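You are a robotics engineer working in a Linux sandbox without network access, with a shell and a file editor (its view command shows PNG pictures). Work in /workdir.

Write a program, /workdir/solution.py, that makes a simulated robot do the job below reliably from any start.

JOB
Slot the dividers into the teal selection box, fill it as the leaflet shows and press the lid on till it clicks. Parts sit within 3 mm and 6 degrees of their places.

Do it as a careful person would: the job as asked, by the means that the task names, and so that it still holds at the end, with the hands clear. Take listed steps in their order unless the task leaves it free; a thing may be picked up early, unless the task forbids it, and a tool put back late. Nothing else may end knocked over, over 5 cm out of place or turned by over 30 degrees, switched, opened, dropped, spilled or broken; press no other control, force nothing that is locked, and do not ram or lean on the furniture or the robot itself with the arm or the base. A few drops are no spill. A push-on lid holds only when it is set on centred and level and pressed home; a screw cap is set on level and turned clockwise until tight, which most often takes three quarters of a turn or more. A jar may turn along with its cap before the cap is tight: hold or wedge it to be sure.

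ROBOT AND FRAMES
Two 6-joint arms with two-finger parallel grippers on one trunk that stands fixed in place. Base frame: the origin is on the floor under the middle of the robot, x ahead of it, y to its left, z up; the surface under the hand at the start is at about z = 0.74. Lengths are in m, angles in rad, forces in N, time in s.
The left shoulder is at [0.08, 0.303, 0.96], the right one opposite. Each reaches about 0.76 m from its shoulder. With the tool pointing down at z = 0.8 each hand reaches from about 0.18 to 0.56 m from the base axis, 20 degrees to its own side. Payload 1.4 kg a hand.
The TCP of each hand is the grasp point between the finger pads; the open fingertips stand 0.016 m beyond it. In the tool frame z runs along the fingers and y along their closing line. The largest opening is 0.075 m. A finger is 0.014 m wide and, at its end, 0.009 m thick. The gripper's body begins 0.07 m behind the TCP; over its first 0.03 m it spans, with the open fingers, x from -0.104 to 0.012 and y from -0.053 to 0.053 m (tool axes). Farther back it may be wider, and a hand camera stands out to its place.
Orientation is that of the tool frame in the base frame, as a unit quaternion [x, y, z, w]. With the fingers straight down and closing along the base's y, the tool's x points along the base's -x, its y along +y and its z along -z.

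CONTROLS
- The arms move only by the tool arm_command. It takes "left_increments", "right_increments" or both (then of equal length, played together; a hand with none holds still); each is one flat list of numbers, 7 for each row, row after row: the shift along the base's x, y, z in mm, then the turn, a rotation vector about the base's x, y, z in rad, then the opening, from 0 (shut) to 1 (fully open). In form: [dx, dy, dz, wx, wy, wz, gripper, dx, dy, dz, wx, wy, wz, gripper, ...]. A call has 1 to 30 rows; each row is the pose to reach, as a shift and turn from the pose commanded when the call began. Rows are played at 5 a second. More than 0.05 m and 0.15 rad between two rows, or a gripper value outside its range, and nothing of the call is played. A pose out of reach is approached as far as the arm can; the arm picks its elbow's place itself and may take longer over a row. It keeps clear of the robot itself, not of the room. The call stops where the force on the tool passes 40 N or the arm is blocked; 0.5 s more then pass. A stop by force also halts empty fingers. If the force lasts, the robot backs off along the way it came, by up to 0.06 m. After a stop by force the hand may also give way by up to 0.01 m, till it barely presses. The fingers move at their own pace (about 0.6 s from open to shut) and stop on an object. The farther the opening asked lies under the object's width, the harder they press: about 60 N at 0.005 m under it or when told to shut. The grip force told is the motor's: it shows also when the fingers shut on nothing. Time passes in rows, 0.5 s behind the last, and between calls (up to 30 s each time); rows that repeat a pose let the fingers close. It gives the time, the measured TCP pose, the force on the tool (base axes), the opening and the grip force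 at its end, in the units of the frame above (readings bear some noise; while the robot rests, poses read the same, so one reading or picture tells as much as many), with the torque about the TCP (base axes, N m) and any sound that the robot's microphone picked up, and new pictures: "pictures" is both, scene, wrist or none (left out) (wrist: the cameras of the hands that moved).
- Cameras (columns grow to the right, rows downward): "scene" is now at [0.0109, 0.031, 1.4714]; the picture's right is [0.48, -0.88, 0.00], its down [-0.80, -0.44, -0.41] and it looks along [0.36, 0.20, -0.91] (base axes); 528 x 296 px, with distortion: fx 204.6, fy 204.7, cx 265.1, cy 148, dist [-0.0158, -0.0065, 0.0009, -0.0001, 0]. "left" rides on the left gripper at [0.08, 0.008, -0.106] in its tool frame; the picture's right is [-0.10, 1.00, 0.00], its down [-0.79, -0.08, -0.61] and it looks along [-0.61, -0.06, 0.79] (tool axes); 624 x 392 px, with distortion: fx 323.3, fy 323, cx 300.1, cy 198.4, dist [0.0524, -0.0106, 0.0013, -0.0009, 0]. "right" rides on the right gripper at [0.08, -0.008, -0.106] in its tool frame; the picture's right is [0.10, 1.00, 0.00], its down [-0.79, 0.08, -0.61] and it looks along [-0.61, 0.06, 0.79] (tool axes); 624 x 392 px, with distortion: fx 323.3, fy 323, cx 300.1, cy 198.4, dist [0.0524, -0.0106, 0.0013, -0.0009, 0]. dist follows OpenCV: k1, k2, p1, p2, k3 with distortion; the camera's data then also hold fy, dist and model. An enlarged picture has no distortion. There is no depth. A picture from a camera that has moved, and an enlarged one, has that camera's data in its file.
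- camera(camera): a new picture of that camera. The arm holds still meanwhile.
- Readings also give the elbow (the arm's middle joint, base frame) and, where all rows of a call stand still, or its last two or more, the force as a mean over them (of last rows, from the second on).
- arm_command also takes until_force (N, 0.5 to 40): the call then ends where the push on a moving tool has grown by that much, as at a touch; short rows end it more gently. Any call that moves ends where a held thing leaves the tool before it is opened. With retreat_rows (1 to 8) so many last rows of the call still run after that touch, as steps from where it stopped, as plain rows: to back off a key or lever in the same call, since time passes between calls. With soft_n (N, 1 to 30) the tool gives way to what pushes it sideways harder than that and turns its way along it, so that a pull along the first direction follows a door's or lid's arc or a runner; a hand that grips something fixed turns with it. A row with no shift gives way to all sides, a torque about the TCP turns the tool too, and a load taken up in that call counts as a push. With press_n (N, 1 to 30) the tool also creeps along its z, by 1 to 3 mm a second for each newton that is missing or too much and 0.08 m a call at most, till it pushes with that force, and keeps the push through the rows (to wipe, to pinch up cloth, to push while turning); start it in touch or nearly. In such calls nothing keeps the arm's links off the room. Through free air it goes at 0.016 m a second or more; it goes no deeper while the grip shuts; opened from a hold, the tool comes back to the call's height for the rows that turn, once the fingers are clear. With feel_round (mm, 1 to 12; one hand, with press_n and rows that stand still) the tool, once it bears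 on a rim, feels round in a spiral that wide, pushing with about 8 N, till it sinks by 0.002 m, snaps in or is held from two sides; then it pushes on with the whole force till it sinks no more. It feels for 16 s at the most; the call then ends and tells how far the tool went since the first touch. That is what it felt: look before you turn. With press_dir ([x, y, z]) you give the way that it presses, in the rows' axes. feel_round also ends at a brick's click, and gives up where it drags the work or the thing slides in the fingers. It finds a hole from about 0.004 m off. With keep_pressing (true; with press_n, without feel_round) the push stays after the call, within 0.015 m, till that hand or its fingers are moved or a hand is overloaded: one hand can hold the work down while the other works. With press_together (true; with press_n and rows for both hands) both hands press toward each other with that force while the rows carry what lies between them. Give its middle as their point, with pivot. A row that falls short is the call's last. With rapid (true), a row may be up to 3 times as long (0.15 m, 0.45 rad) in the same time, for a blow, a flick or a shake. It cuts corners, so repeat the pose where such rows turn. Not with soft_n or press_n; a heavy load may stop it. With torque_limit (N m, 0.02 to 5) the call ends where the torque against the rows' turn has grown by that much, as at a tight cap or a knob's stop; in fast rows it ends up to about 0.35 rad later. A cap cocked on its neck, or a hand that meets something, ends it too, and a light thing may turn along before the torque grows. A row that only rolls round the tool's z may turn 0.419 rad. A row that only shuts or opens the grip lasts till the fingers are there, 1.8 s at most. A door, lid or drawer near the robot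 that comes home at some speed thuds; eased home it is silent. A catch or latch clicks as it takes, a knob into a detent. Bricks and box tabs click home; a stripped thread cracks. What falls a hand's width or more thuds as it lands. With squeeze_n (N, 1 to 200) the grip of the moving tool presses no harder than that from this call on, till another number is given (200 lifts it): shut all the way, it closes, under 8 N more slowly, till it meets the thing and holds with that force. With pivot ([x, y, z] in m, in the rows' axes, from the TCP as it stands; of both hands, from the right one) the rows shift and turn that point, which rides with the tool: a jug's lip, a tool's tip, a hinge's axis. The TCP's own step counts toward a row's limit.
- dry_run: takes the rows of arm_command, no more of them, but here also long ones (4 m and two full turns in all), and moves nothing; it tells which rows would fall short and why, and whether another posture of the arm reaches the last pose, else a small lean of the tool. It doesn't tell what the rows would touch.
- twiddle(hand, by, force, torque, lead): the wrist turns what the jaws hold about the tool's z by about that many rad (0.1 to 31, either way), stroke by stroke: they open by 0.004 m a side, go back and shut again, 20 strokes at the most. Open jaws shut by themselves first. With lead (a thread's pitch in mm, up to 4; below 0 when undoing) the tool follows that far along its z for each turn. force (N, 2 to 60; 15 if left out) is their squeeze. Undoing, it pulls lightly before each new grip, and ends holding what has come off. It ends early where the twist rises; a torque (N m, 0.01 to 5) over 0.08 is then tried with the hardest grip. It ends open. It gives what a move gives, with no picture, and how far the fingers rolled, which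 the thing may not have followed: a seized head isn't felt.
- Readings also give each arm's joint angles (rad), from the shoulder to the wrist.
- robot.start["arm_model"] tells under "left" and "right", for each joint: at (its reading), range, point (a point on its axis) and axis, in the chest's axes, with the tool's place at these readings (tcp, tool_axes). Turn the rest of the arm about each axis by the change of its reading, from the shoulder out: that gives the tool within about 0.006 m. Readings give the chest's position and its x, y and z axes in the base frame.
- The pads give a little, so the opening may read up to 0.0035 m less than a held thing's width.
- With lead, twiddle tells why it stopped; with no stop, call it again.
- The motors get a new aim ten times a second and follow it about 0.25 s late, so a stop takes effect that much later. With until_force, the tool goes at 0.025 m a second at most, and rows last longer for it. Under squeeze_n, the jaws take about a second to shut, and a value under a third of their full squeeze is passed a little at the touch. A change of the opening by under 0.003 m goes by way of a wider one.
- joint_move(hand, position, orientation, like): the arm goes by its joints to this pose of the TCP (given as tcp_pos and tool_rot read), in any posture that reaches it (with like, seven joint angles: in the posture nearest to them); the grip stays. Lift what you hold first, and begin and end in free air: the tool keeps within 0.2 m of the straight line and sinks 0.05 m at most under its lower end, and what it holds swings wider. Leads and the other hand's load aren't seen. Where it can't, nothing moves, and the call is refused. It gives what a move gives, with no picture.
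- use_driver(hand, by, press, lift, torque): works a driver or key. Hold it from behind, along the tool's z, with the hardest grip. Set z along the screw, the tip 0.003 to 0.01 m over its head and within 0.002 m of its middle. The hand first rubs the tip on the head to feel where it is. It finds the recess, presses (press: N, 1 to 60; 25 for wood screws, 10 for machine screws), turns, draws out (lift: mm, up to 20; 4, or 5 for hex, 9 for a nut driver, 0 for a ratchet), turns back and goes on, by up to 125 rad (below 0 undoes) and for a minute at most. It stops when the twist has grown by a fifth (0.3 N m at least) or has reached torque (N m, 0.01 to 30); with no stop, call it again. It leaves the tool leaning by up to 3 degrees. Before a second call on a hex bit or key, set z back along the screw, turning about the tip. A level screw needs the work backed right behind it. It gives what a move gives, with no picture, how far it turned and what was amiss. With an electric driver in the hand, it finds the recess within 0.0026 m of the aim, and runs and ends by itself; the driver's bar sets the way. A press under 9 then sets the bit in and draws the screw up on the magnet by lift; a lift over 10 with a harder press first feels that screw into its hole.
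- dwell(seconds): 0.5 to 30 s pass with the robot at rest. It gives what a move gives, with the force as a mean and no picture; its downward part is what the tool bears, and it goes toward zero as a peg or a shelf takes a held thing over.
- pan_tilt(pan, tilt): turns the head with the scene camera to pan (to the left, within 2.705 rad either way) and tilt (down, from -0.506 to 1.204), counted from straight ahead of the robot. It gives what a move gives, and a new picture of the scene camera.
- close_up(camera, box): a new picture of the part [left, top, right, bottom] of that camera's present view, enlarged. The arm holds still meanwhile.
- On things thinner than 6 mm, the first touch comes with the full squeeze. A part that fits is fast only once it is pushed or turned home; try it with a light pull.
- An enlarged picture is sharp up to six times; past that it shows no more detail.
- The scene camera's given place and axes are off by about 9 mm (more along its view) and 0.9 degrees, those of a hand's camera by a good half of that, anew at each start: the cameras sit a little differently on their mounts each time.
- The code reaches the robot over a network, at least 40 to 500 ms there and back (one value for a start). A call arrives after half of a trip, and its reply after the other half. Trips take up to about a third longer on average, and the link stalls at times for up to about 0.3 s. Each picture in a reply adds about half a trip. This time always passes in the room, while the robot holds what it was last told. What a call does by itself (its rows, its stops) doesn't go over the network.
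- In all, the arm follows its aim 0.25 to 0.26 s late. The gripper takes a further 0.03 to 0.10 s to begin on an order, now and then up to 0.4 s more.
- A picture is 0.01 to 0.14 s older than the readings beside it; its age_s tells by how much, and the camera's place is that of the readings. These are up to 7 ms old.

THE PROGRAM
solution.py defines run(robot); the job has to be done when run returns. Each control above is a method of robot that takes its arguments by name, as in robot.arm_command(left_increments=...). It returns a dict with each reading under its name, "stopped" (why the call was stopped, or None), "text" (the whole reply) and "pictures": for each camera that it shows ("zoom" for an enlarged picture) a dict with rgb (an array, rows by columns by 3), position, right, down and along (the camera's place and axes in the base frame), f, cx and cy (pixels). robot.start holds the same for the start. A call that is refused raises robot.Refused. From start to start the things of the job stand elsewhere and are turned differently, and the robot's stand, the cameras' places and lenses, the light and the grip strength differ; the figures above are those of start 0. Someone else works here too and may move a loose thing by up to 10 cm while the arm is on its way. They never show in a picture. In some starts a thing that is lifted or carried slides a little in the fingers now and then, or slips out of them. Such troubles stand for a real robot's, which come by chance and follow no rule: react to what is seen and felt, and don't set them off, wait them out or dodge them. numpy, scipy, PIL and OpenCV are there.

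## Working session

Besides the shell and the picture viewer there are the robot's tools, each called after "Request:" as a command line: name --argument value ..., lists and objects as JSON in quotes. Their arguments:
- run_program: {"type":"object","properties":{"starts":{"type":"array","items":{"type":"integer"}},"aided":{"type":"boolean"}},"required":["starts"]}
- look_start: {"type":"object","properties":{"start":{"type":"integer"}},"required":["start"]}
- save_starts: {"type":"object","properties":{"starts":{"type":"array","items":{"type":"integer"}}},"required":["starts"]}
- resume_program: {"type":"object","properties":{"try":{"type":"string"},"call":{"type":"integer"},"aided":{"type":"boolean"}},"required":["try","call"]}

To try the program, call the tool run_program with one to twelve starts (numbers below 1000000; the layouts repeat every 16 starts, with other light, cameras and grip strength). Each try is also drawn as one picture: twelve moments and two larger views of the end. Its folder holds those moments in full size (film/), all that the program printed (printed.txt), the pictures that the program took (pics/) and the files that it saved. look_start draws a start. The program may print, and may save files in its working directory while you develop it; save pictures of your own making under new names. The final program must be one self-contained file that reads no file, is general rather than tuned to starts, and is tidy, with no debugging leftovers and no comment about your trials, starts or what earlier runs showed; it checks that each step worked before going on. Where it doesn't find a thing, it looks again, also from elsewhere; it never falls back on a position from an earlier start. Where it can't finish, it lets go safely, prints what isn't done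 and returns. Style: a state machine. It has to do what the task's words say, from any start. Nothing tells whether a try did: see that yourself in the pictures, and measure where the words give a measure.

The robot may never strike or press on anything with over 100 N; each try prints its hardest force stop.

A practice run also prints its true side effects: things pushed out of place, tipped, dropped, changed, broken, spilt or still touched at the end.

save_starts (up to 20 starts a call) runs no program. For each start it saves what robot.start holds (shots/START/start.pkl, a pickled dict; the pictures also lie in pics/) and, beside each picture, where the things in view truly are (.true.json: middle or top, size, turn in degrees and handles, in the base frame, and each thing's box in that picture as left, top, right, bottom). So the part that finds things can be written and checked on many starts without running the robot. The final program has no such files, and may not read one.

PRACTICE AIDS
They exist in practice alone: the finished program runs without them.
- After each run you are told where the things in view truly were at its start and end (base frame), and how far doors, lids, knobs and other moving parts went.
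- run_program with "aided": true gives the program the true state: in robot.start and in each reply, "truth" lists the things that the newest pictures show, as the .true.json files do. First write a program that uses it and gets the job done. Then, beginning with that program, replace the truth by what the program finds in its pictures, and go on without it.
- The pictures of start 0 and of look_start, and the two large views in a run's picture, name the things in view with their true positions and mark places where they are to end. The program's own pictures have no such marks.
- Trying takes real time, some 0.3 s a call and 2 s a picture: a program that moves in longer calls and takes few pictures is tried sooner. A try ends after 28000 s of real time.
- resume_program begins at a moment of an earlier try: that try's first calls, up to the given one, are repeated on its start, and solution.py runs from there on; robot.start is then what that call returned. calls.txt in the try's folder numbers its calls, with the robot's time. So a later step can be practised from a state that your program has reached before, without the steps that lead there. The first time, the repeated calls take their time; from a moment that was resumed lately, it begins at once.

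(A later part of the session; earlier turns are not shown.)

```bash
cd /workdir && cat s/d_arm.py s/y_dbg.py
```

```text
# ---------------------------------------------------------------- the arms

JOINTS = [0, 1, 3, 4, 5, 6]
FRICTION = np.array([8.5, 26, 23, 24, 20, 15]) * 1e-3
BACKLASH = np.array([3, 1, 0, 2, 3, 1.6]) * 1e-3
WANDER = 2.5e-3
PLATE_EDGE, PLATE_TOP = 0.174, 0.86


class Halted(Exception):
    """The robot stopped a move before its end."""


def hand_parts(opening):
    """Points that outline the fingers, the gripper's body, the wrist and the camera, in the tool's frame."""
    def block(xs, ys, zs):
        return np.array([[x, y, z] for x in xs for y in ys for z in zs]) * MM

    half = opening / 2 / MM
    fingers = [np.concatenate([block((7, -8 - 0.9 * (16 - z)), (side * half, side * (half + 3 + 0.34 * (16 - z))), [z])
                               for z in range(16, -71, -8)]) for side in (-1, 1)]
    return fingers + [block((12, -104), (-53, 53), (-85, -105)), block((0, -88), (-44, 44), (-105, -230)),
                      block((66, 108), (-26, 26), (-94, -138)), np.r_[block([88], (-16, 16), [-120]), block([0], (-16, 16), [-200])]]


class Chain:
    """An arm's kinematics as the motors read them."""

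    def __init__(self, start, side):
        model, chest = start["arm_model"][side], np.array(start["chest position"])
        self.home = np.array(model["at"])[JOINTS]
        self.points = np.array(model["point"])[JOINTS] + chest
        self.axes = unit(np.array(model["axis"], float)[JOINTS])
        self.limits = np.array(model["range"])[JOINTS]
        self.tool = frame(model["tcp"] + chest, Rotation.from_matrix(np.array(model["tool_axes"]).T).as_matrix())

    def forward(self, q):
        """The tool's pose and its Jacobian."""
        R, p, axes, points = np.eye(3), np.zeros(3), [], []
        for axis, point, angle in zip(self.axes, self.points, q - self.home):
            axes.append(R @ axis)
            points.append(R @ point + p)
            R = R @ turn(axis * angle)
            p = points[-1] - R @ point
        T = frame(p, R) @ self.tool
        return T, np.vstack([np.cross(axes, T[:3, 3] - points).T, np.transpose(axes)])

    def seed(self, T):
        heading = np.arctan2(*(T[1::-1, 3] - self.points[0, 1::-1]))
        return np.array([heading, 1.0, 1.2, 0.9, np.pi / 2, wrap(heading - np.arctan2(-T[0, 1], T[1, 1]))])

    def solve(self, T, q=None):
        q = self.seed(T) if q is None else q.copy()
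        for _ in range(25):
            F, J = self.forward(q)
            miss = np.r_[T[:3, 3] - F[:3, 3], turn_vector(T[:3, :3] @ F[:3, :3].T)]
            if np.abs(miss).max() < 1e-5:
                break
            step = np.linalg.solve(J.T @ J + 1e-5 * np.eye(6), J.T @ miss)
            q += step * min(1, 0.4 / np.abs(step).max())
        return q


class Arm:
    """One arm. A Kalman filter, fed by the hand's camera, tells where the tool truly is for a
    reading; moves lead each joint by its friction, and exact ones come in from one side."""

    def __init__(self, robot, side):
        self.robot, self.side = robot, side
        self.chain = Chain(robot.start, side)
        self.friction = FRICTION.copy()
        self.read(robot.start)
        self.aim = None
        self.opening = FULL_OPENING
        self.sense = np.zeros(6)
        read_tool = frame(robot.start[side + "_tcp_pos"], Rotation.from_quat(robot.start[side + "_tool_rot"]).as_matrix())
        self.mount = inverse(read_tool) @ View(robot.start["pictures"][side]).pose
        # Errors: joint zeros, their passing part, backlash, droop, the arm's foot and the tool.
        self.errors = np.r_[np.zeros(12), -BACKLASH, np.zeros(18)]
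        self.doubt = spread([0.03] * 6, [WANDER] * 6, [0.0015] * 6, [0.03] * 6,
                            [0.015] * 3, [0.025] * 3, [0.002] * 3, [0.01] * 3)
        self.last_look = self.q

    def read(self, reply):
        self.q = np.array(reply[self.side + "_joint angles"])[JOINTS]
        self.width = reply[self.side + "_grip_width"]
        self.force = np.array(reply[self.side + "_contact_force"])

    # -- where the tool truly is

    def model(self, q, sense):
        """The tool's true pose at a reading, and its derivative by the errors."""
        lever = self.chain.forward(q)[1][2]
        terms = np.hstack([np.eye(6), np.eye(6), np.diag(sense), np.diag(lever)])
        T, J = self.chain.forward(q + terms @ self.errors[:24])
        foot = self.chain.points[0]
        T = frame(foot) @ from_twist(self.errors[24:30]) @ frame(-foot) @ T @ from_twist(self.errors[30:])
        by_foot = np.eye(6)
        by_foot[:3, 3:] = -skew(T[:3, 3] - foot)
        return T, np.hstack([J @ terms, by_foot, np.kron(np.eye(2), T[:3, :3])])

    @property
    def pose(self):
        return self.model(self.q, self.sense)[0]

    def joints_for(self, T, sense=np.zeros(6), q=None):
        q = self.chain.solve(T) if q is None else q
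        for _ in range(3):
            q = self.chain.solve(T @ inverse(self.model(q, sense)[0]) @ self.chain.forward(q)[0], q)
        return q

    def slack(self, T):
        """How far (rad) the joints stay from their limits and from a stretched elbow at a pose."""
        q = self.joints_for(T)
        if np.abs(to_twist(inverse(T) @ self.model(q, np.zeros(6))[0])).max() > 2e-3:
            return -1.0
        return min(np.min(q - self.chain.limits[:, 0]), np.min(self.chain.limits[:, 1] - q))

    def intrusion(self, T, opening):
        """How far the hand would reach into the plate that carries the arms."""
        points = apply(self.chain.forward(self.joints_for(T))[0], np.concatenate(hand_parts(opening)))
        return np.max(PLATE_EDGE - points[points[:, 2] < PLATE_TOP, 0], initial=0.0)

    def reaches(self, T, opening=FULL_OPENING):
        return self.slack(T) > 0.06 and self.intrusion(T, opening) == 0

    # -- seeing

    def look(self):
        view = View(self.robot.camera(camera=self.side)["pictures"][self.side])
        view.reading = (self.q, self.sense.copy())
        view.pose = self.pose @ self.mount
        self.hide_hand(view, self.width)
        return view

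    def hide_hand(self, view, width):
        view.hidden[:] = 0
        eye = inverse(self.mount)
        edges = finger_edges(width)
        for finger in (edges[:3], edges[3:]):
            points = np.concatenate([edge.points for edge in finger])
            inner = np.c_[np.full(2, FINGER_FRONT * MM), np.full(2, points[-1, 1]), [FINGER_TIP, -0.05]]
            base = [FINGER_FRONT * MM, points[-1, 1] + np.sign(points[-1, 1]) * 34 * MM, -0.07]
            for part in (points[points[:, 2] > -0.008], np.r_[points[points[:, 2] < 0.0], [base]]):
                view.hide(apply(eye, np.r_[part, inner]), 4)
        view.hidden[int(0.8 * view.size[1]):] = 1

    def hide_in(self, view):
        """Mark this hand in another camera's view."""
        for points in hand_parts(self.width):
            view.hide(apply(inverse(view.pose) @ self.pose, points), 2)

    def find_mount(self, views):
        """Place the camera on the hand by the open fingers' outline in the mean of some pictures."""
        mean = View({**views[0].picture, "rgb": np.mean([view.rgb for view in views], 0)})
        mean.hidden[int(0.79 * mean.size[1]):] = 1
        edges = finger_edges(FULL_OPENING)
        points = np.concatenate([e.points for e in edges])
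        side = np.concatenate([e.outward[:, 1] for e in edges])
        slope = cv2.Sobel(cv2.GaussianBlur(mean.rgb.mean(2), (0, 0), 2), cv2.CV_32F, 1, 0)
        shifts = np.stack(np.meshgrid(*[np.arange(-10, 10.1, 1.0) * MM] * 3), -1).reshape(-1, 3)
        eye = inverse(self.mount)
        uv = mean.project(apply(eye, points + shifts[:, None]))
        votes = np.clip(map_coordinates(slope, [uv[..., 1], uv[..., 0]], order=0, mode="nearest") * side, -20, 60)
        guess = eye @ frame(shifts[np.argmax(votes.sum(1))])
        doubt = spread([5 * MM] * 3, [0.008] * 3)
        fit = Fit(mean, lambda _: edges, eye, doubt, guess, (6, 4, 2.5, 2))
        dbg("mount", self.side, fit.shift * 1000, "share %.2f" % fit.share)  #DBG
        if fit.share > 0.5:
            self.mount = inverse(fit.T)
        return fit.share > 0.5

    def measure(self, view, pose, model, free, guess=None, reaches=(8, 4, 2.5, 2), least=0.5):
        """Fit a thing that is expected at `pose`, give or take the covariance `free`.
        A good fit also corrects the arm's errors. Returns the thing's pose, or None."""
        q, sense = view.reading
        fade = np.ones(36)
        fade[6:12] = np.exp(-np.linalg.norm(q - self.last_look) / 0.3)
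        self.errors, self.last_look = self.errors * fade, q
        self.doubt = self.doubt * np.outer(fade, fade) + np.diag(1 - fade ** 2) * WANDER ** 2
        tool, H = self.model(q, sense)
        carry = np.eye(6)
        carry[:3, 3:] = -skew(pose[:3, 3] - tool[:3, 3])
        H = np.kron(np.eye(2), pose[:3, :3].T) @ carry @ H
        doubt = H @ self.doubt @ H.T + free + spread([0.15 * MM] * 3, [0.0015] * 3)
        eye = inverse(tool @ self.mount)
        start = None if guess is None else eye @ guess
        fit = self.last_fit = Fit(view, model, eye @ pose, doubt, start, reaches)
        if fit.share < least or fit.surprise > 8:
            return None
        gain = self.doubt @ H.T @ np.linalg.inv(doubt)
        self.errors = self.errors - gain @ fit.shift
        self.doubt = self.doubt - gain @ (doubt - fit.doubt) @ gain.T
        view.pose = self.model(q, sense)[0] @ self.mount
        return pose @ from_twist(free @ np.linalg.solve(doubt, fit.shift))

    # -- moving

    def resync(self):
        """Command the pose that is read, so that the commanded pose is known again."""
        self.aim = self.chain.forward(self.q)[0]
        try:
            self.read(self.robot.joint_move(hand=self.side, position=self.aim[:3, 3].tolist(), like=np.insert(self.q, 2, 0).tolist(),
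                                            orientation=Rotation.from_matrix(self.aim[:3, :3]).as_quat().tolist()))
        except self.robot.Refused as e:
            dbg("resync refused", e)  #DBG
            pass

    def play(self, aims, opening=None, **options):
        """Play joint aims, one a row. Returns the last reply."""
        if opening is not None:
            self.opening = opening
        if self.aim is None:
            self.resync()
        poses = [self.chain.forward(q)[0] for q in aims]
        rows, last = [], self.aim
        for T in poses:
            shift, spin = T[:3, 3] - last[:3, 3], turn_vector(T[:3, :3] @ last[:3, :3].T)
            parts = int(max(np.linalg.norm(shift) / 0.048, np.linalg.norm(spin) / 0.145)) + 1
            rows += [frame(last[:3, 3] + shift * k, turn(spin * k) @ last[:3, :3]) for k in np.arange(1, parts + 1) / parts]
            last = T
        for first in range(0, len(rows), 30):
            batch = rows[first:first + 30]
            numbers = [np.r_[(T[:3, 3] - self.aim[:3, 3]) / MM, turn_vector(T[:3, :3] @ self.aim[:3, :3].T),
                             np.clip(self.opening / FULL_OPENING, 0, 1)] for T in batch]
            reply = self.robot.arm_command(**{self.side + "_increments": np.ravel(numbers).tolist()},
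                                           pictures="none", **options)
            self.read(reply)
            self.aim = batch[-1]
            dbg_reply(self, reply)  #DBG
            if reply["stopped"] or "approached as far" in reply["text"]:
                self.aim = None
                raise Halted(reply["stopped"] or "out of reach")
        return reply

    def led(self, path):
        """Aims that make the joints follow a path of readings in spite of their friction."""
        path = np.array(path)
        steps = np.diff(np.r_[[self.q], path], axis=0)
        lead = np.clip(gaussian_filter1d(steps, 0.8, axis=0, mode="nearest") * len(path) / 0.003, -1, 1)
        for step in lead:
            self.sense = np.where(np.abs(step) > 0.9, np.sign(step), self.sense)
        return list(path + lead * self.friction)

    def path_to(self, goal, pace):
        """Readings on the way to `goal`: the joints turn evenly and the height changes evenly."""
        ends = [self.chain.forward(q)[0] for q in (self.q, goal)]
        gap = to_twist(inverse(ends[0]) @ ends[1])
        count = int(max(np.linalg.norm(gap[:3]) / pace, np.abs(goal - self.q).max() / (3 * pace))) + 2
        path = []
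        for part in np.arange(1, count + 1) / count:
            part = (part + 1 - np.cos(np.pi * part / 2) ** 2) / 2
            q = self.q + (goal - self.q) * part
            T = self.chain.forward(q)[0]
            T[2, 3] = ends[0][2, 3] + (ends[1][2, 3] - ends[0][2, 3]) * part
            path.append(self.chain.solve(T, q))
        return path

    def go(self, T, pace=0.03, **options):
        """Move to a true pose, to within a few millimetres."""
        aims = self.led(self.path_to(self.joints_for(T), pace))
        return self.play(aims + aims[-1:], **options)

    def line(self, T, pace=0.003, hold=1, **options):
        """Move the tool slowly along a straight line to a true pose."""
        start = self.pose
        gap = to_twist(inverse(start) @ T)
        count = int(max(np.linalg.norm(gap[:3]), 0.1 * np.linalg.norm(gap[3:])) / pace) + 2
        path, q = [], self.q
        for part in np.arange(1, count + 1) / count:
            q = self.joints_for(start @ from_twist(gap * part), self.sense, q)
            path.append(q)
        aims = self.led(path)
        return self.play(aims + aims[-1:] * hold, **options)

    def settle(self, T, **options):
        """Come to a true pose from a little above it, each joint from one side."""
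        goal = self.joints_for(T)
        descent = goal - self.joints_for(raised(T, 0.012), q=goal)
        sense = np.where(np.abs(descent) > 1e-3, np.sign(descent), 1.0)
        goal = self.joints_for(T, sense, goal)
        run_up = sense * np.maximum(np.abs(descent), 0.012)
        lead = sense * self.friction
        aims = self.led(self.path_to(goal - run_up, 0.03))[:-1] + [goal - run_up - lead] * 2
        aims += [goal - run_up + 0.3 * lead] + [goal + lead - run_up * k for k in (1, 0.8, 0.6, 0.42, 0.26, 0.12, 0, 0)]
        self.sense = sense
        reply = self.play(aims, **options)
        dbg("settle", self.side, (self.q - goal) * 1000, to_twist(inverse(T) @ self.pose) * 1000, lvl=2)  #DBG
        self.aim = self.chain.forward(goal + lead + 0.7 * (self.q - goal))[0]
        return reply

    def grip(self, opening, rows=4, **options):
        """Work the fingers, or press, with the hand at rest."""
        return self.play([self.q if self.aim is None else self.chain.solve(self.aim, self.q)] * rows, opening, **options)


import pickle, os, time
np.set_printoptions(precision=1, suppress=True, linewidth=200)
DBG = dict(level=1, n=0, draw=True, call=0, log=[])
def dbg(*a, lvl=1):
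    s = ' '.join(str(x) for x in a)
    with open('dbg.txt', 'a') as f: f.write('%d %s\n' % (DBG['call'], s))
    if lvl <= DBG['level']: print(DBG['call'], s)
def dbg_reply(arm, r):
    extra = [l for l in r['text'].split('\n') if not l.startswith(('left_', 'right_', 'chest', 'head', 'clock', 'left joints', 'right joints', 'truth'))]
    if extra or r['stopped']: dbg('  !', r['stopped'], extra)
def dbg_fit(view, fit, model):
    if not DBG['draw']: return
    im = np.clip(view.rgb[..., ::-1], 0, 255).astype(np.uint8).copy()
    im[view.hidden > 0] = im[view.hidden > 0] * 0.8 + np.array([0, 0, 20])
    im = cv2.resize(im, None, fx=2, fy=2, interpolation=cv2.INTER_CUBIC)
    for e in model(inverse(fit.T)[:3, 3]):
        if not len(e.points): continue
        for p in view.project(apply(fit.T, e.points)):
            cv2.circle(im, tuple(np.round(p * 2 + 0.5).astype(int).tolist()), 1, (0, 0, 255), -1)
        P, h, a, n = trace(view, fit.T, e, 2)
        m = np.abs(np.sum((view.project(apply(fit.T, P)) - h) * a, 1)) < 1
        for p in h[m]:
            cv2.circle(im, tuple(np.round(p * 2 + 0.5).astype(int).tolist()), 1, (0, 255, 0), -1)
    DBG['n'] += 1
    cv2.putText(im, 'share %.2f n %d' % (fit.share, fit.count), (5, 760), 0, 0.8, (0, 255, 255), 2)
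    cv2.imwrite('fit%03d_%03d.jpg' % (DBG['call'], DBG['n']), im, [cv2.IMWRITE_JPEG_QUALITY, 80])
def dbg_keep(tag, **k):
    DBG['log'].append((DBG['call'], tag, pickle.loads(pickle.dumps(k))))
class Counted:
    def __init__(s, r): s._r = r; s.truth = {}
    def __getattr__(s, n):
        f = getattr(s._r, n)
        if not callable(f) or isinstance(f, type): return f
        def g(**k):
            DBG['call'] += 1
            r = f(**k); s.last = r
            return r
        return g
def dbg_save():
    pickle.dump(DBG['log'], open('keep.pkl', 'wb'))
def dbg_state(job):
    d = dict(job.__dict__); d.pop('robot'); d['move'] = None; d['scene'] = (job.scene.picture, job.scene.pose)
    d['arms'] = [{k: v for k, v in a.__dict__.items() if k not in ('robot', 'chain', 'last_fit')} | {'chain': a.chain.__dict__} for a in job.arms]
    d['busy'] = job.busy and job.busy.side
    d['loose'] = [(p.kind.name, p.pose) for p in job.loose]; d['placed'] = [LEAFLET.index(p) for p in job.placed]
    pickle.dump(d, open('state%03d.pkl' % DBG['call'], 'wb'))
def dbg_resume(robot, path):
    d = pickle.load(open(path, 'rb')); job = Job.__new__(Job); job.__dict__.update(d); job.robot = robot; job.arms = []
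    for a in d['arms']:
        arm = Arm.__new__(Arm); arm.__dict__.update(a); arm.robot = robot; arm.chain = Chain.__new__(Chain); arm.chain.__dict__.update(a['chain']); arm.aim = None
        job.arms.append(arm)
    r = robot.dwell(seconds=0.5)
    for arm in job.arms: arm.read(r)
    job.busy = next((a for a in job.arms if a.side == d['busy']), None)
    job.scene = View(d['scene'][0]); job.scene.pose = d['scene'][1]
    kinds = {p.kind.name: p.kind for p in LEAFLET}
    job.loose = [Part(kinds[n], T) for n, T in d['loose']]; job.placed = [LEAFLET[i] for i in d['placed']]
    return job
```

```bash
cd /workdir && cat s/e_job.py
```

```text
# ---------------------------------------------------------------- planning a move

HOVER = 25 * MM
SQ = dict(zip(range(4, 13), [2, 2, 2.5, 3, 4, 2, 2.5, 3, 4]))


class Move:
    """How one arm is to take a part to a place. `hold` is the part's pose in the tool's frame;
    `pick` and `place` are the part's poses, turned so that the fingers close along their y."""

    def __init__(self, arm, part, pick, place, pitch, short):
        self.arm, self.part, self.kind = arm, part, part.kind
        self.pick, self.place, self.pitch, self.short = pick, place, pitch, short
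        self.hold = inverse(part.kind.hand_on(pitch))
        self.bias = np.zeros(3)

    def hand_at(self, pose):
        return pose @ inverse(self.hold)

    @property
    def held(self):
        return self.arm.pose @ self.hold


def crowding(kind, pick, others):
    """How far the open fingers come within 6 mm of other brownies."""
    tips = apply(pick, [[x, y, 0] for x in (-0.02, -0.007, 0.007) for y in np.array([-1, 1]) * (kind.wide / 2 + 4 * MM)])
    gaps = [np.abs(apply(inverse(other.pose), tips)[:, :2]).max(1).min() - BROWNIE / 2 for other in others if other.kind in BROWNIES]
    return max(0.0, 6 * MM - min(gaps, default=1.0))


def short_of(kind, place, box):
    """How far above its place a part is let go, so that the fingertips stay out of narrow gaps."""
    if kind not in BROWNIES:
        return 0.0
    by_wall = np.abs(apply(inverse(box) @ place, [Y * BROWNIE / 2, -Y * BROWNIE / 2])[:, :2]).max() > 65 * MM
    tips = 3 * MM if by_wall else DIVIDER_TOP + 4 * MM
    return tips + kind.depth - (inverse(box) @ place)[2, 3]


def plan_move(arms, parts, loose, place, box):
    """The easiest way to bring one of some parts to a place, or None."""
    best = (np.inf, None)
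    for pitch in np.arange(0, 0.75, 0.1):
        if best[0] <= pitch:
            break
        for arm in arms:
            kind = parts[0].kind
            hand = kind.hand_on(pitch)

            def feasible(pose, opening, height):
                return arm.reaches(pose @ hand, opening) and arm.reaches(raised(pose @ hand, height), opening)

            places = [(short_of(kind, place @ T, box), place @ T) for T in kind.turns]
            places = [(short, T) for short, T in places if feasible(raised(T, short), kind.parted, 0.06)]
            for part in parts if places else []:
                others = [other for other in loose if other is not part]
                for pick in (part.pose @ T for T in kind.turns):
                    cost = pitch + 100 * crowding(kind, pick, others) + 0.3 * part.distance(box)
                    if cost < best[0] and feasible(pick, kind.wide, 0.05):
                        for short, T in places:
                            total = cost + 30 * short + 0.05 * abs(wrap(yaw_of(T) - yaw_of(pick)))
                            if total < best[0]:
                                best = (total, Move(arm, part, pick, T, pitch, short))
    return best[1]


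def viewpoint(arm, point, yaw, height):
    """A reachable pose whose camera sees a point from above, or None."""
    for pitch in np.arange(0, 0.9, 0.1):
        T = hand_down(point, yaw, pitch) @ frame([-0.01, 0, -height])
        if arm.reaches(T):
            return T
    return None


# ---------------------------------------------------------------- the job

WORK_AREA = np.array([0.15, -0.56]), np.array([0.68, 0.58])
BOX_PLAY = spread([0.4 * MM] * 2, 0.1 * MM, [0.001] * 2, 0.003)
ON_TABLE = spread([3 * MM] * 2, 1.0 * MM, [0.01] * 2, 0.05)
MOST_TRIES = 6


class Job:
    """The state machine. Each state is a method that returns the next state, or None at the end."""

    def __init__(self, robot):
        self.robot = robot
        self.arms = [Arm(robot, side) for side in ("left", "right")]
        self.busy = None
        self.anchor = self.box = self.scene = self.scene_fix = None
        self.loose, self.placed = [], []
        self.move = None
        self.tries = Counter()

    def run(self, state):
        while state is not None:
            dbg("--", state.__name__, lvl=2)  #DBG
            try:
                state = state()
            except Halted as e:
                dbg("HALTED in", state.__name__, e)  #DBG
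                state = self.recover

    # -- helpers

    @property
    def goal(self):
        return next((place for place in LEAFLET if place not in self.placed), None)

    def again(self, what, most):
        """Count a try at something for the present place; whether there may be another."""
        self.tries[what] += 1
        return self.tries[what] <= most

    def park(self, arm):
        if arm.pose[2, 3] < 0.86:
            arm.line(raised(arm.pose, 0.87 - arm.pose[2, 3]), 0.015, hold=0)
        arm.go(hand_down([0.3, 0.45 if arm.side == "left" else -0.45, 1.1], 0, 0.5), 0.04)
        if self.busy is arm:
            self.busy = None

    def engage(self, arm):
        """Let one arm have the table to itself."""
        if self.busy not in (None, arm):
            self.park(self.busy)
        self.busy = arm

    def zoom(self, point, times):
        half = self.scene.size / times / 2
        middle = np.clip(self.scene.pixels(point), half, self.scene.size - half)
        box = np.round(np.r_[middle - half, middle + half]).astype(int).tolist()
        view = View(self.robot.close_up(camera="scene", box=box)["pictures"]["zoom"])
        view.pose = self.scene_fix @ view.pose
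        return view

    def hide_contents(self, view, but=None):
        for place in self.placed:
            if place is not but:
                view.hide(apply(inverse(view.pose) @ self.box @ place.pose, place.kind.corners), 2)

    def sight_box(self, arm, view, held=None, least=0.4):
        """Fit the box in a hand's view, which tells where that hand is. Returns whether it was seen."""
        bare = view.hidden.copy()
        self.hide_contents(view)
        if held is not None:
            view.hide(apply(inverse(arm.mount) @ held.hold, held.kind.corners), 4)
        box = arm.measure(view, self.anchor, box_edges, BOX_PLAY, least=least)
        if box is None:
            guess = view.pose @ aim_at_box(view, inverse(view.pose) @ self.anchor)
            box = arm.measure(view, self.anchor, box_edges, BOX_PLAY, guess, (20, 12, 6, 4, 2.5, 2), least)
        view.hidden = bare
        dbg("box", arm.side, arm.last_fit.shift * 1000, "share %.2f n %d s %.1f" % (arm.last_fit.share, arm.last_fit.count, arm.last_fit.surprise), lvl=2 if box is not None else 1)  #DBG
        if box is not None:
            self.box = box
        return box is not None

    def head_on_box(self):
        """An enlarged view of the box from the head, placed by the box's edges."""
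        view = self.zoom(self.box[:3, 3] + Z * 0.005, 4.5)
        for arm in self.arms:
            arm.hide_in(view)
        bare = view.hidden.copy()
        self.hide_contents(view)
        fit = Fit(view, box_edges, inverse(view.pose) @ self.box, spread([0.7 * MM] * 3, [0.003] * 3), reaches=(4, 2.5, 2))
        if fit.share > 0.4:
            view.pose = self.box @ inverse(fit.T)
        dbg("head box", fit.shift * 1000, "share %.2f" % fit.share, lvl=2)  #DBG
        view.hidden = bare
        return view

    def take_stock(self, views, low, high, kinds):
        """Replace what is known of the loose parts in the part of the table that some views show."""
        plan = Plan(views, TRAYED_TOP, np.maximum(low, WORK_AREA[0]), np.minimum(high, WORK_AREA[1]))
        finders = {find_brownies: BROWNIES, find_dividers: DIVIDERS, find_lid: [LID]}
        wanted = [place.kind for place in LEAFLET if place not in self.placed and place.kind in kinds]
        for finder, its_kinds in finders.items():
            if any(kind in wanted for kind in its_kinds):
                found = [part for part in finder(plan) if part.distance(self.box) > BOX_HALF * 1.2]
                dbg("found", [(p.kind.name[:7], np.round(p.pose[:3, 3] * 1000).astype(int).tolist()) for p in found], lvl=2)  #DBG
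                self.loose = found + [part for part in self.loose if part.kind not in its_kinds or not (
                    plan.covers(part) or any(part.distance(new.pose) < 15 * MM for new in found))]

    # -- states: getting to know the table

    def find_box(self):
        for arm in self.arms:
            self.park(arm)
        for pan, tilt in ((0, 1.1), (0.3, 1.0), (-0.3, 1.0)):
            self.scene = View(self.robot.pan_tilt(pan=pan, tilt=tilt)["pictures"]["scene"])
            self.scene_fix = np.eye(4)
            rough = spot_box(Plan([self.scene], BOX_TOP, *WORK_AREA))
            if rough is None:
                continue
            view = self.zoom(rough[:3, 3], 4)
            expected = inverse(view.pose) @ rough
            fit = Fit(view, box_edges, expected, spread([15 * MM] * 3, [0.015] * 2, 0.05), aim_at_box(view, expected))
            dbg("scene box", fit.shift * 1000, "share %.2f" % fit.share)  #DBG
            if fit.share > 0.55:
                seen = view.pose @ fit.T
                self.anchor = self.box = level([*seen[:2, 3], BOX_TOP], yaw_of(seen))
                self.scene_fix = self.box @ inverse(seen)
                self.scene.pose = self.scene_fix @ self.scene.pose
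                return self.calibrate
        return self.give_up

    def calibrate(self):
        """Let each hand see the box from several sides, to learn the errors of its arm and its camera."""
        for arm in self.arms:
            self.engage(arm)
            inward = 1 if arm.side == "right" else -1
            views = []
            for yaw, pitch, back, aside, up in ((20, 0, 0, 0, 100), (-25, 12, 30, -30, 70), (0, 0, -20, 30, 55),
                                                (50, 20, 40, 0, 90), (90, 0, 0, 30, 55), (100, 15, 30, -30, 100)):
                for lean in range(0, 45, 5):
                    T = hand_down(self.box[:3, 3] + Z * up * MM, inward * np.radians(yaw), np.radians(pitch + lean))
                    T[:2, 3] += (unit(T[:2, 0]) * (back + 2 * lean) + T[:2, 1] * aside * inward) * MM
                    if arm.reaches(T):
                        arm.go(T, opening=FULL_OPENING)
                        views.append(arm.look())
                        break
            arm.find_mount(views)
            for view in views:
                arm.hide_hand(view, FULL_OPENING)
                view.pose = arm.model(*view.reading)[0] @ arm.mount
                guess = view.pose @ aim_at_box(view, inverse(view.pose) @ self.anchor)
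                seen = arm.measure(view, self.anchor, box_edges, BOX_PLAY / 10, guess, (20, 12, 6, 4, 2.5, 2))
                dbg("cal", arm.side, arm.last_fit.shift * 1000, "share %.2f s %.1f" % (arm.last_fit.share, arm.last_fit.surprise), lvl=2 if seen is not None else 1)  #DBG
        return self.survey

    def survey(self):
        if self.busy is not None:
            self.park(self.busy)
        views = [self.zoom([x, y, TABLE], 4) for x in (0.29, 0.53) for y in (-0.32, 0.02, 0.38)]
        self.loose = []
        self.take_stock(views, *WORK_AREA, (*DIVIDERS, *BROWNIES, LID))
        dbg("survey", [p.kind.name[:7] for p in self.loose])  #DBG
        return self.choose

    # -- states: fetching a part

    def choose(self):
        goal = self.goal
        dbg_state(self)  #DBG
        if goal is None:
            return self.finish
        if not self.again("choose", 3 * MOST_TRIES):
            return self.give_up
        parts = [part for part in self.loose if part.kind is goal.kind]
        arms = self.arms if goal.kind in BROWNIES else self.arms[::-1]
        self.move = None
        for arm in arms if parts else []:
            self.move = self.move or plan_move([arm], parts, self.loose, self.box @ goal.pose, self.box)
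        if self.move is None:
            dbg("no plan for", goal.kind.name, len(parts))  #DBG
            return self.survey if self.again("survey", 2) else self.give_up
        dbg("== %d" % LEAFLET.index(goal), goal.kind.name, self.move.arm.side, self.move.pick[:3, 3] * 1000, "yaw %.0f>%.0f pitch %.1f short %.1f" % (np.degrees(yaw_of(self.move.pick)), np.degrees(yaw_of(self.move.place)), self.move.pitch, self.move.short * 1000))  #DBG
        return self.scout

    def scout(self):
        """Look at the part and its neighbours from a little way off."""
        move, arm = self.move, self.move.arm
        self.engage(arm)
        arm.go(raised(move.hand_at(move.pick), HOVER) @ frame(-Z * 0.06), opening=FULL_OPENING)
        middle = move.pick[:2, 3]
        self.take_stock([arm.look()], middle - 0.13, middle + 0.13, [move.kind])
        parts = [part for part in self.loose if part.kind is move.kind and part.distance(move.pick) < 15 * MM]
        if not parts:
            dbg("scout: gone")  #DBG
            return self.choose
        self.move = plan_move([arm], parts, self.loose, self.box @ self.goal.pose, self.box)
        return self.choose if self.move is None else self.take_aim

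    def take_aim(self):
        move, arm, kind = self.move, self.move.arm, self.move.kind
        model = kind.model(racked=True) if kind in DIVIDERS else kind.model()
        for _ in range(4):
            arm.settle(raised(move.hand_at(move.pick), HOVER), opening=kind.wide)
            view = arm.look()
            near = steps_to(5 * MM, MM)
            guess = view.pose @ search(view, inverse(view.pose) @ move.pick, model, (0, near), (1, near))
            pose = arm.measure(view, move.pick, model, ON_TABLE, guess, (5, 3, 2), 0.4 if kind is LID else 0.55)
            dbg("aim", arm.last_fit.shift * 1000, "share %.2f s %.1f" % (arm.last_fit.share, arm.last_fit.surprise), lvl=2 if pose is not None else 1)  #DBG
            if pose is None:
                return self.choose
            move.pick = move.part.pose = pose
            miss = to_twist(inverse(raised(pose, HOVER)) @ move.held)
            dbg("  miss", miss * 1000, lvl=2)  #DBG
            if np.abs(miss[:2]).max() < 2 * MM and abs(miss[5]) < 0.015:
                break
        return self.grasp

    def grasp(self):
        move, arm, kind = self.move, self.move.arm, self.move.kind
        arm.line(move.hand_at(move.pick), 0.004)
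        # The fingers centre the part between them, and square it unless its knob is round.
        off = to_twist(inverse(move.held) @ move.pick) * [1, 0, 1, kind is LID, 1, kind is LID]
        reply = arm.grip(0, 6, squeeze_n=SQ.get(len(self.placed), kind.squeeze))
        move.hold = move.hold @ from_twist(off)
        dbg("grasp off", off * 1000, "width %.1f" % (arm.width * 1000), reply[arm.side + "_finger_force"])  #DBG
        self.loose.remove(move.part)
        if kind in DIVIDERS:
            self.pull_rack()
        arm.line(raised(arm.pose, BOX_TOP + 12 * MM + kind.size[2] - move.held[2, 3]), 0.007, hold=0)
        return self.carry

    def pull_rack(self):
        """Draw the rack out by the gripped divider if another one stands too near the robot to be taken."""
        move, arm = self.move, self.move.arm
        others = [part for part in self.loose if part.kind in DIVIDERS]
        pull = max((arm.intrusion(move.hand_at(part.kind.nearest(part.pose, move.pick)), part.kind.wide) for part in others), default=0)
        if pull > 0:
            shift = frame(X * min(pull + 8 * MM, 30 * MM))
            dbg("pull rack", shift[0, 3] * 1000)  #DBG
            arm.line(shift @ arm.pose, 0.003)
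            for part in others:
                part.pose = shift @ part.pose

    # -- states: putting it in place

    def sight_held(self, view):
        """Measure how the part lies in the fingers. Returns whether it is there."""
        move, arm, kind = self.move, self.move.arm, self.move.kind
        if kind in BROWNIES:
            model, doubt = kind.model(width=arm.width + MM), spread(2 * MM, 0.5 * MM, 2 * MM, 0.015, 0.05, 0.02)
        elif kind in DIVIDERS:
            model, doubt = kind.model(), spread(0.2 * MM, 0.3 * MM, 0.3 * MM, 0.01, 0.003, 0.01)
        else:
            model, doubt = kind.model(), spread(2 * MM, 0.5 * MM, 2 * MM, 0.02, 0.03, 0.03)
        expected = inverse(arm.mount) @ move.hold
        fit = Fit(view, model, expected, doubt)
        dbg("held", fit.shift * 1000, "share %.2f n %d w %.1f" % (fit.share, fit.count, arm.width * 1000), lvl=2 if fit.share > 0.4 and fit.surprise < 2 else 1)  #DBG
        if fit.share > 0.4:
            move.hold = arm.mount @ fit.T
        return fit.share > 0.4

    def sight_side_on(self):
        """Measure from the head how a divider lies along the fingers."""
        move = self.move
        view = self.head_on_box()
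        doubt = spread(4 * MM, 0.4 * MM, 2 * MM, 0.01, 0.04, 0.004)
        expected = inverse(view.pose) @ move.held
        guess = search(view, expected, move.kind.model(), (0, steps_to(10 * MM, MM)), (2, steps_to(6 * MM, 2 * MM)), (4, steps_to(0.2, 0.025)))
        fit = Fit(view, move.kind.model(), expected, doubt, guess, (4, 2.5, 2))
        dbg("side on", fit.shift * 1000, "share %.2f n %d" % (fit.share, fit.count))  #DBG
        if fit.share > 0.6:
            move.hold = move.hold @ from_twist(fit.shift * [1, 0, 1, 0, 1, 0])
        return fit.share > 0.6

    @property
    def over_place(self):
        """The part's pose with its foot just above the rim."""
        place = self.move.kind.nearest(self.box @ self.goal.pose, self.move.place)
        return raised(place, BOX_TOP + 8 * MM + self.move.kind.size[2] - place[2, 3])

    def carry(self):
        move, arm = self.move, self.move.arm
        if not self.sight_held(arm.look()):
            return self.recover
        if move.kind in DIVIDERS:
            across = move.kind.nearest(level(self.over_place[:3, 3] + Z * 0.008, yaw_of(self.box) + np.pi / 2), level(0, np.pi / 2))
            across[1, 3] = self.box[1, 3]
            arm.go(move.hand_at(across), 0.02)
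            self.sight_box(arm, arm.look(), move)
            if not self.sight_side_on():
                return self.recover
        arm.go(move.hand_at(raised(self.over_place, 0.01)), 0.02)
        return self.align

    def off_place(self, height=0.0):
        """The held part's twist away from its place, or from that far above it."""
        place = self.move.kind.nearest(self.box @ self.goal.pose, self.move.place)
        return to_twist(inverse(raised(place, height)) @ self.move.held)

    def sight_both(self):
        move, arm = self.move, self.move.arm
        view = arm.look()
        held = self.sight_held(view)
        return self.sight_box(arm, view, *((None, 0.25) if move.kind is LID else (move,))) and held

    def align(self):
        move, arm = self.move, self.move.arm
        for attempt in range(6):
            arm.settle(move.hand_at(self.over_place @ frame(move.bias)))
            if not self.sight_both():
                return self.recover
            miss = self.off_place() - np.r_[move.bias, 0, 0, 0]
            dbg("  align", miss * 1000, lvl=2)  #DBG
            if np.linalg.norm(miss[:2]) + abs(miss[5]) * move.kind.size[0] / 2 < (1.0 + 0.2 * attempt) * MM:
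                break
        return self.lower

    def lower(self):
        move, arm, kind = self.move, self.move.arm, self.move.kind
        place = kind.nearest(self.box @ self.goal.pose, move.place) @ frame(move.bias)
        arm.line(move.hand_at(raised(place, move.short if kind in BROWNIES else -3 * MM)), 0.003, hold=2)
        if kind is LID:
            return self.press_lid
        view = arm.look()
        self.sight_box(arm, view, move)
        miss = self.off_place(move.short)
        dbg("lowered", miss * 1000, arm.force)  #DBG
        if (miss[2] > 2.5 * MM or np.abs(miss[:2]).max() > 1.8 * MM) and self.again("lower", 3):
            arm.line(move.hand_at(self.over_place), 0.006)
            return self.carry
        return self.let_go

    def press_lid(self):
        move, arm = self.move, self.move.arm
        reply = arm.grip(0, 10, press_n=30, press_dir=[0, 0, -1])
        arm.aim = None
        dbg("pressed", self.off_place() * 1000, "snap" in reply["text"])  #DBG
        return self.let_go

    def let_go(self):
        move, arm = self.move, self.move.arm
        arm.grip(move.kind.parted, 3)
        arm.line(raised(arm.pose, 0.045), 0.008, hold=0)
        arm.aim = None
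        return self.inspect

    def inspect(self):
        """See that the part sits in its place."""
        move, arm, kind, goal = self.move, self.move.arm, self.move.kind, self.goal
        arm.grip(FULL_OPENING, 3)
        view = arm.look()
        self.sight_box(arm, view, least=0.25 if kind is LID else 0.4)
        place = kind.nearest(self.box @ goal.pose, move.place)
        model = kind.model(boxed=True) if kind in BROWNIES else kind.model()
        fit = Fit(view, model, inverse(view.pose) @ place, spread([2 * MM] * 2, 1 * MM, [0.02] * 2, 0.05))
        dbg("inspect", fit.shift * 1000, "share %.2f" % fit.share)  #DBG
        self.placed.append(goal)
        self.tries.clear()
        return self.choose

    # -- states: setbacks and the end

    def recover(self):
        dbg("RECOVER")  #DBG
        return self.give_up

    def give_up(self):
        print("Not done:", ", ".join(place.kind.name for place in LEAFLET if place not in self.placed))
        return None

    def finish(self):
        self.park(self.busy)
        self.head_on_box()  #DBG
        print("The box is filled and its lid is on.")
        return None


def run(robot):
    robot = Counted(robot)  #DBG
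    job = Job(robot)
    job.run(job.find_box)
```

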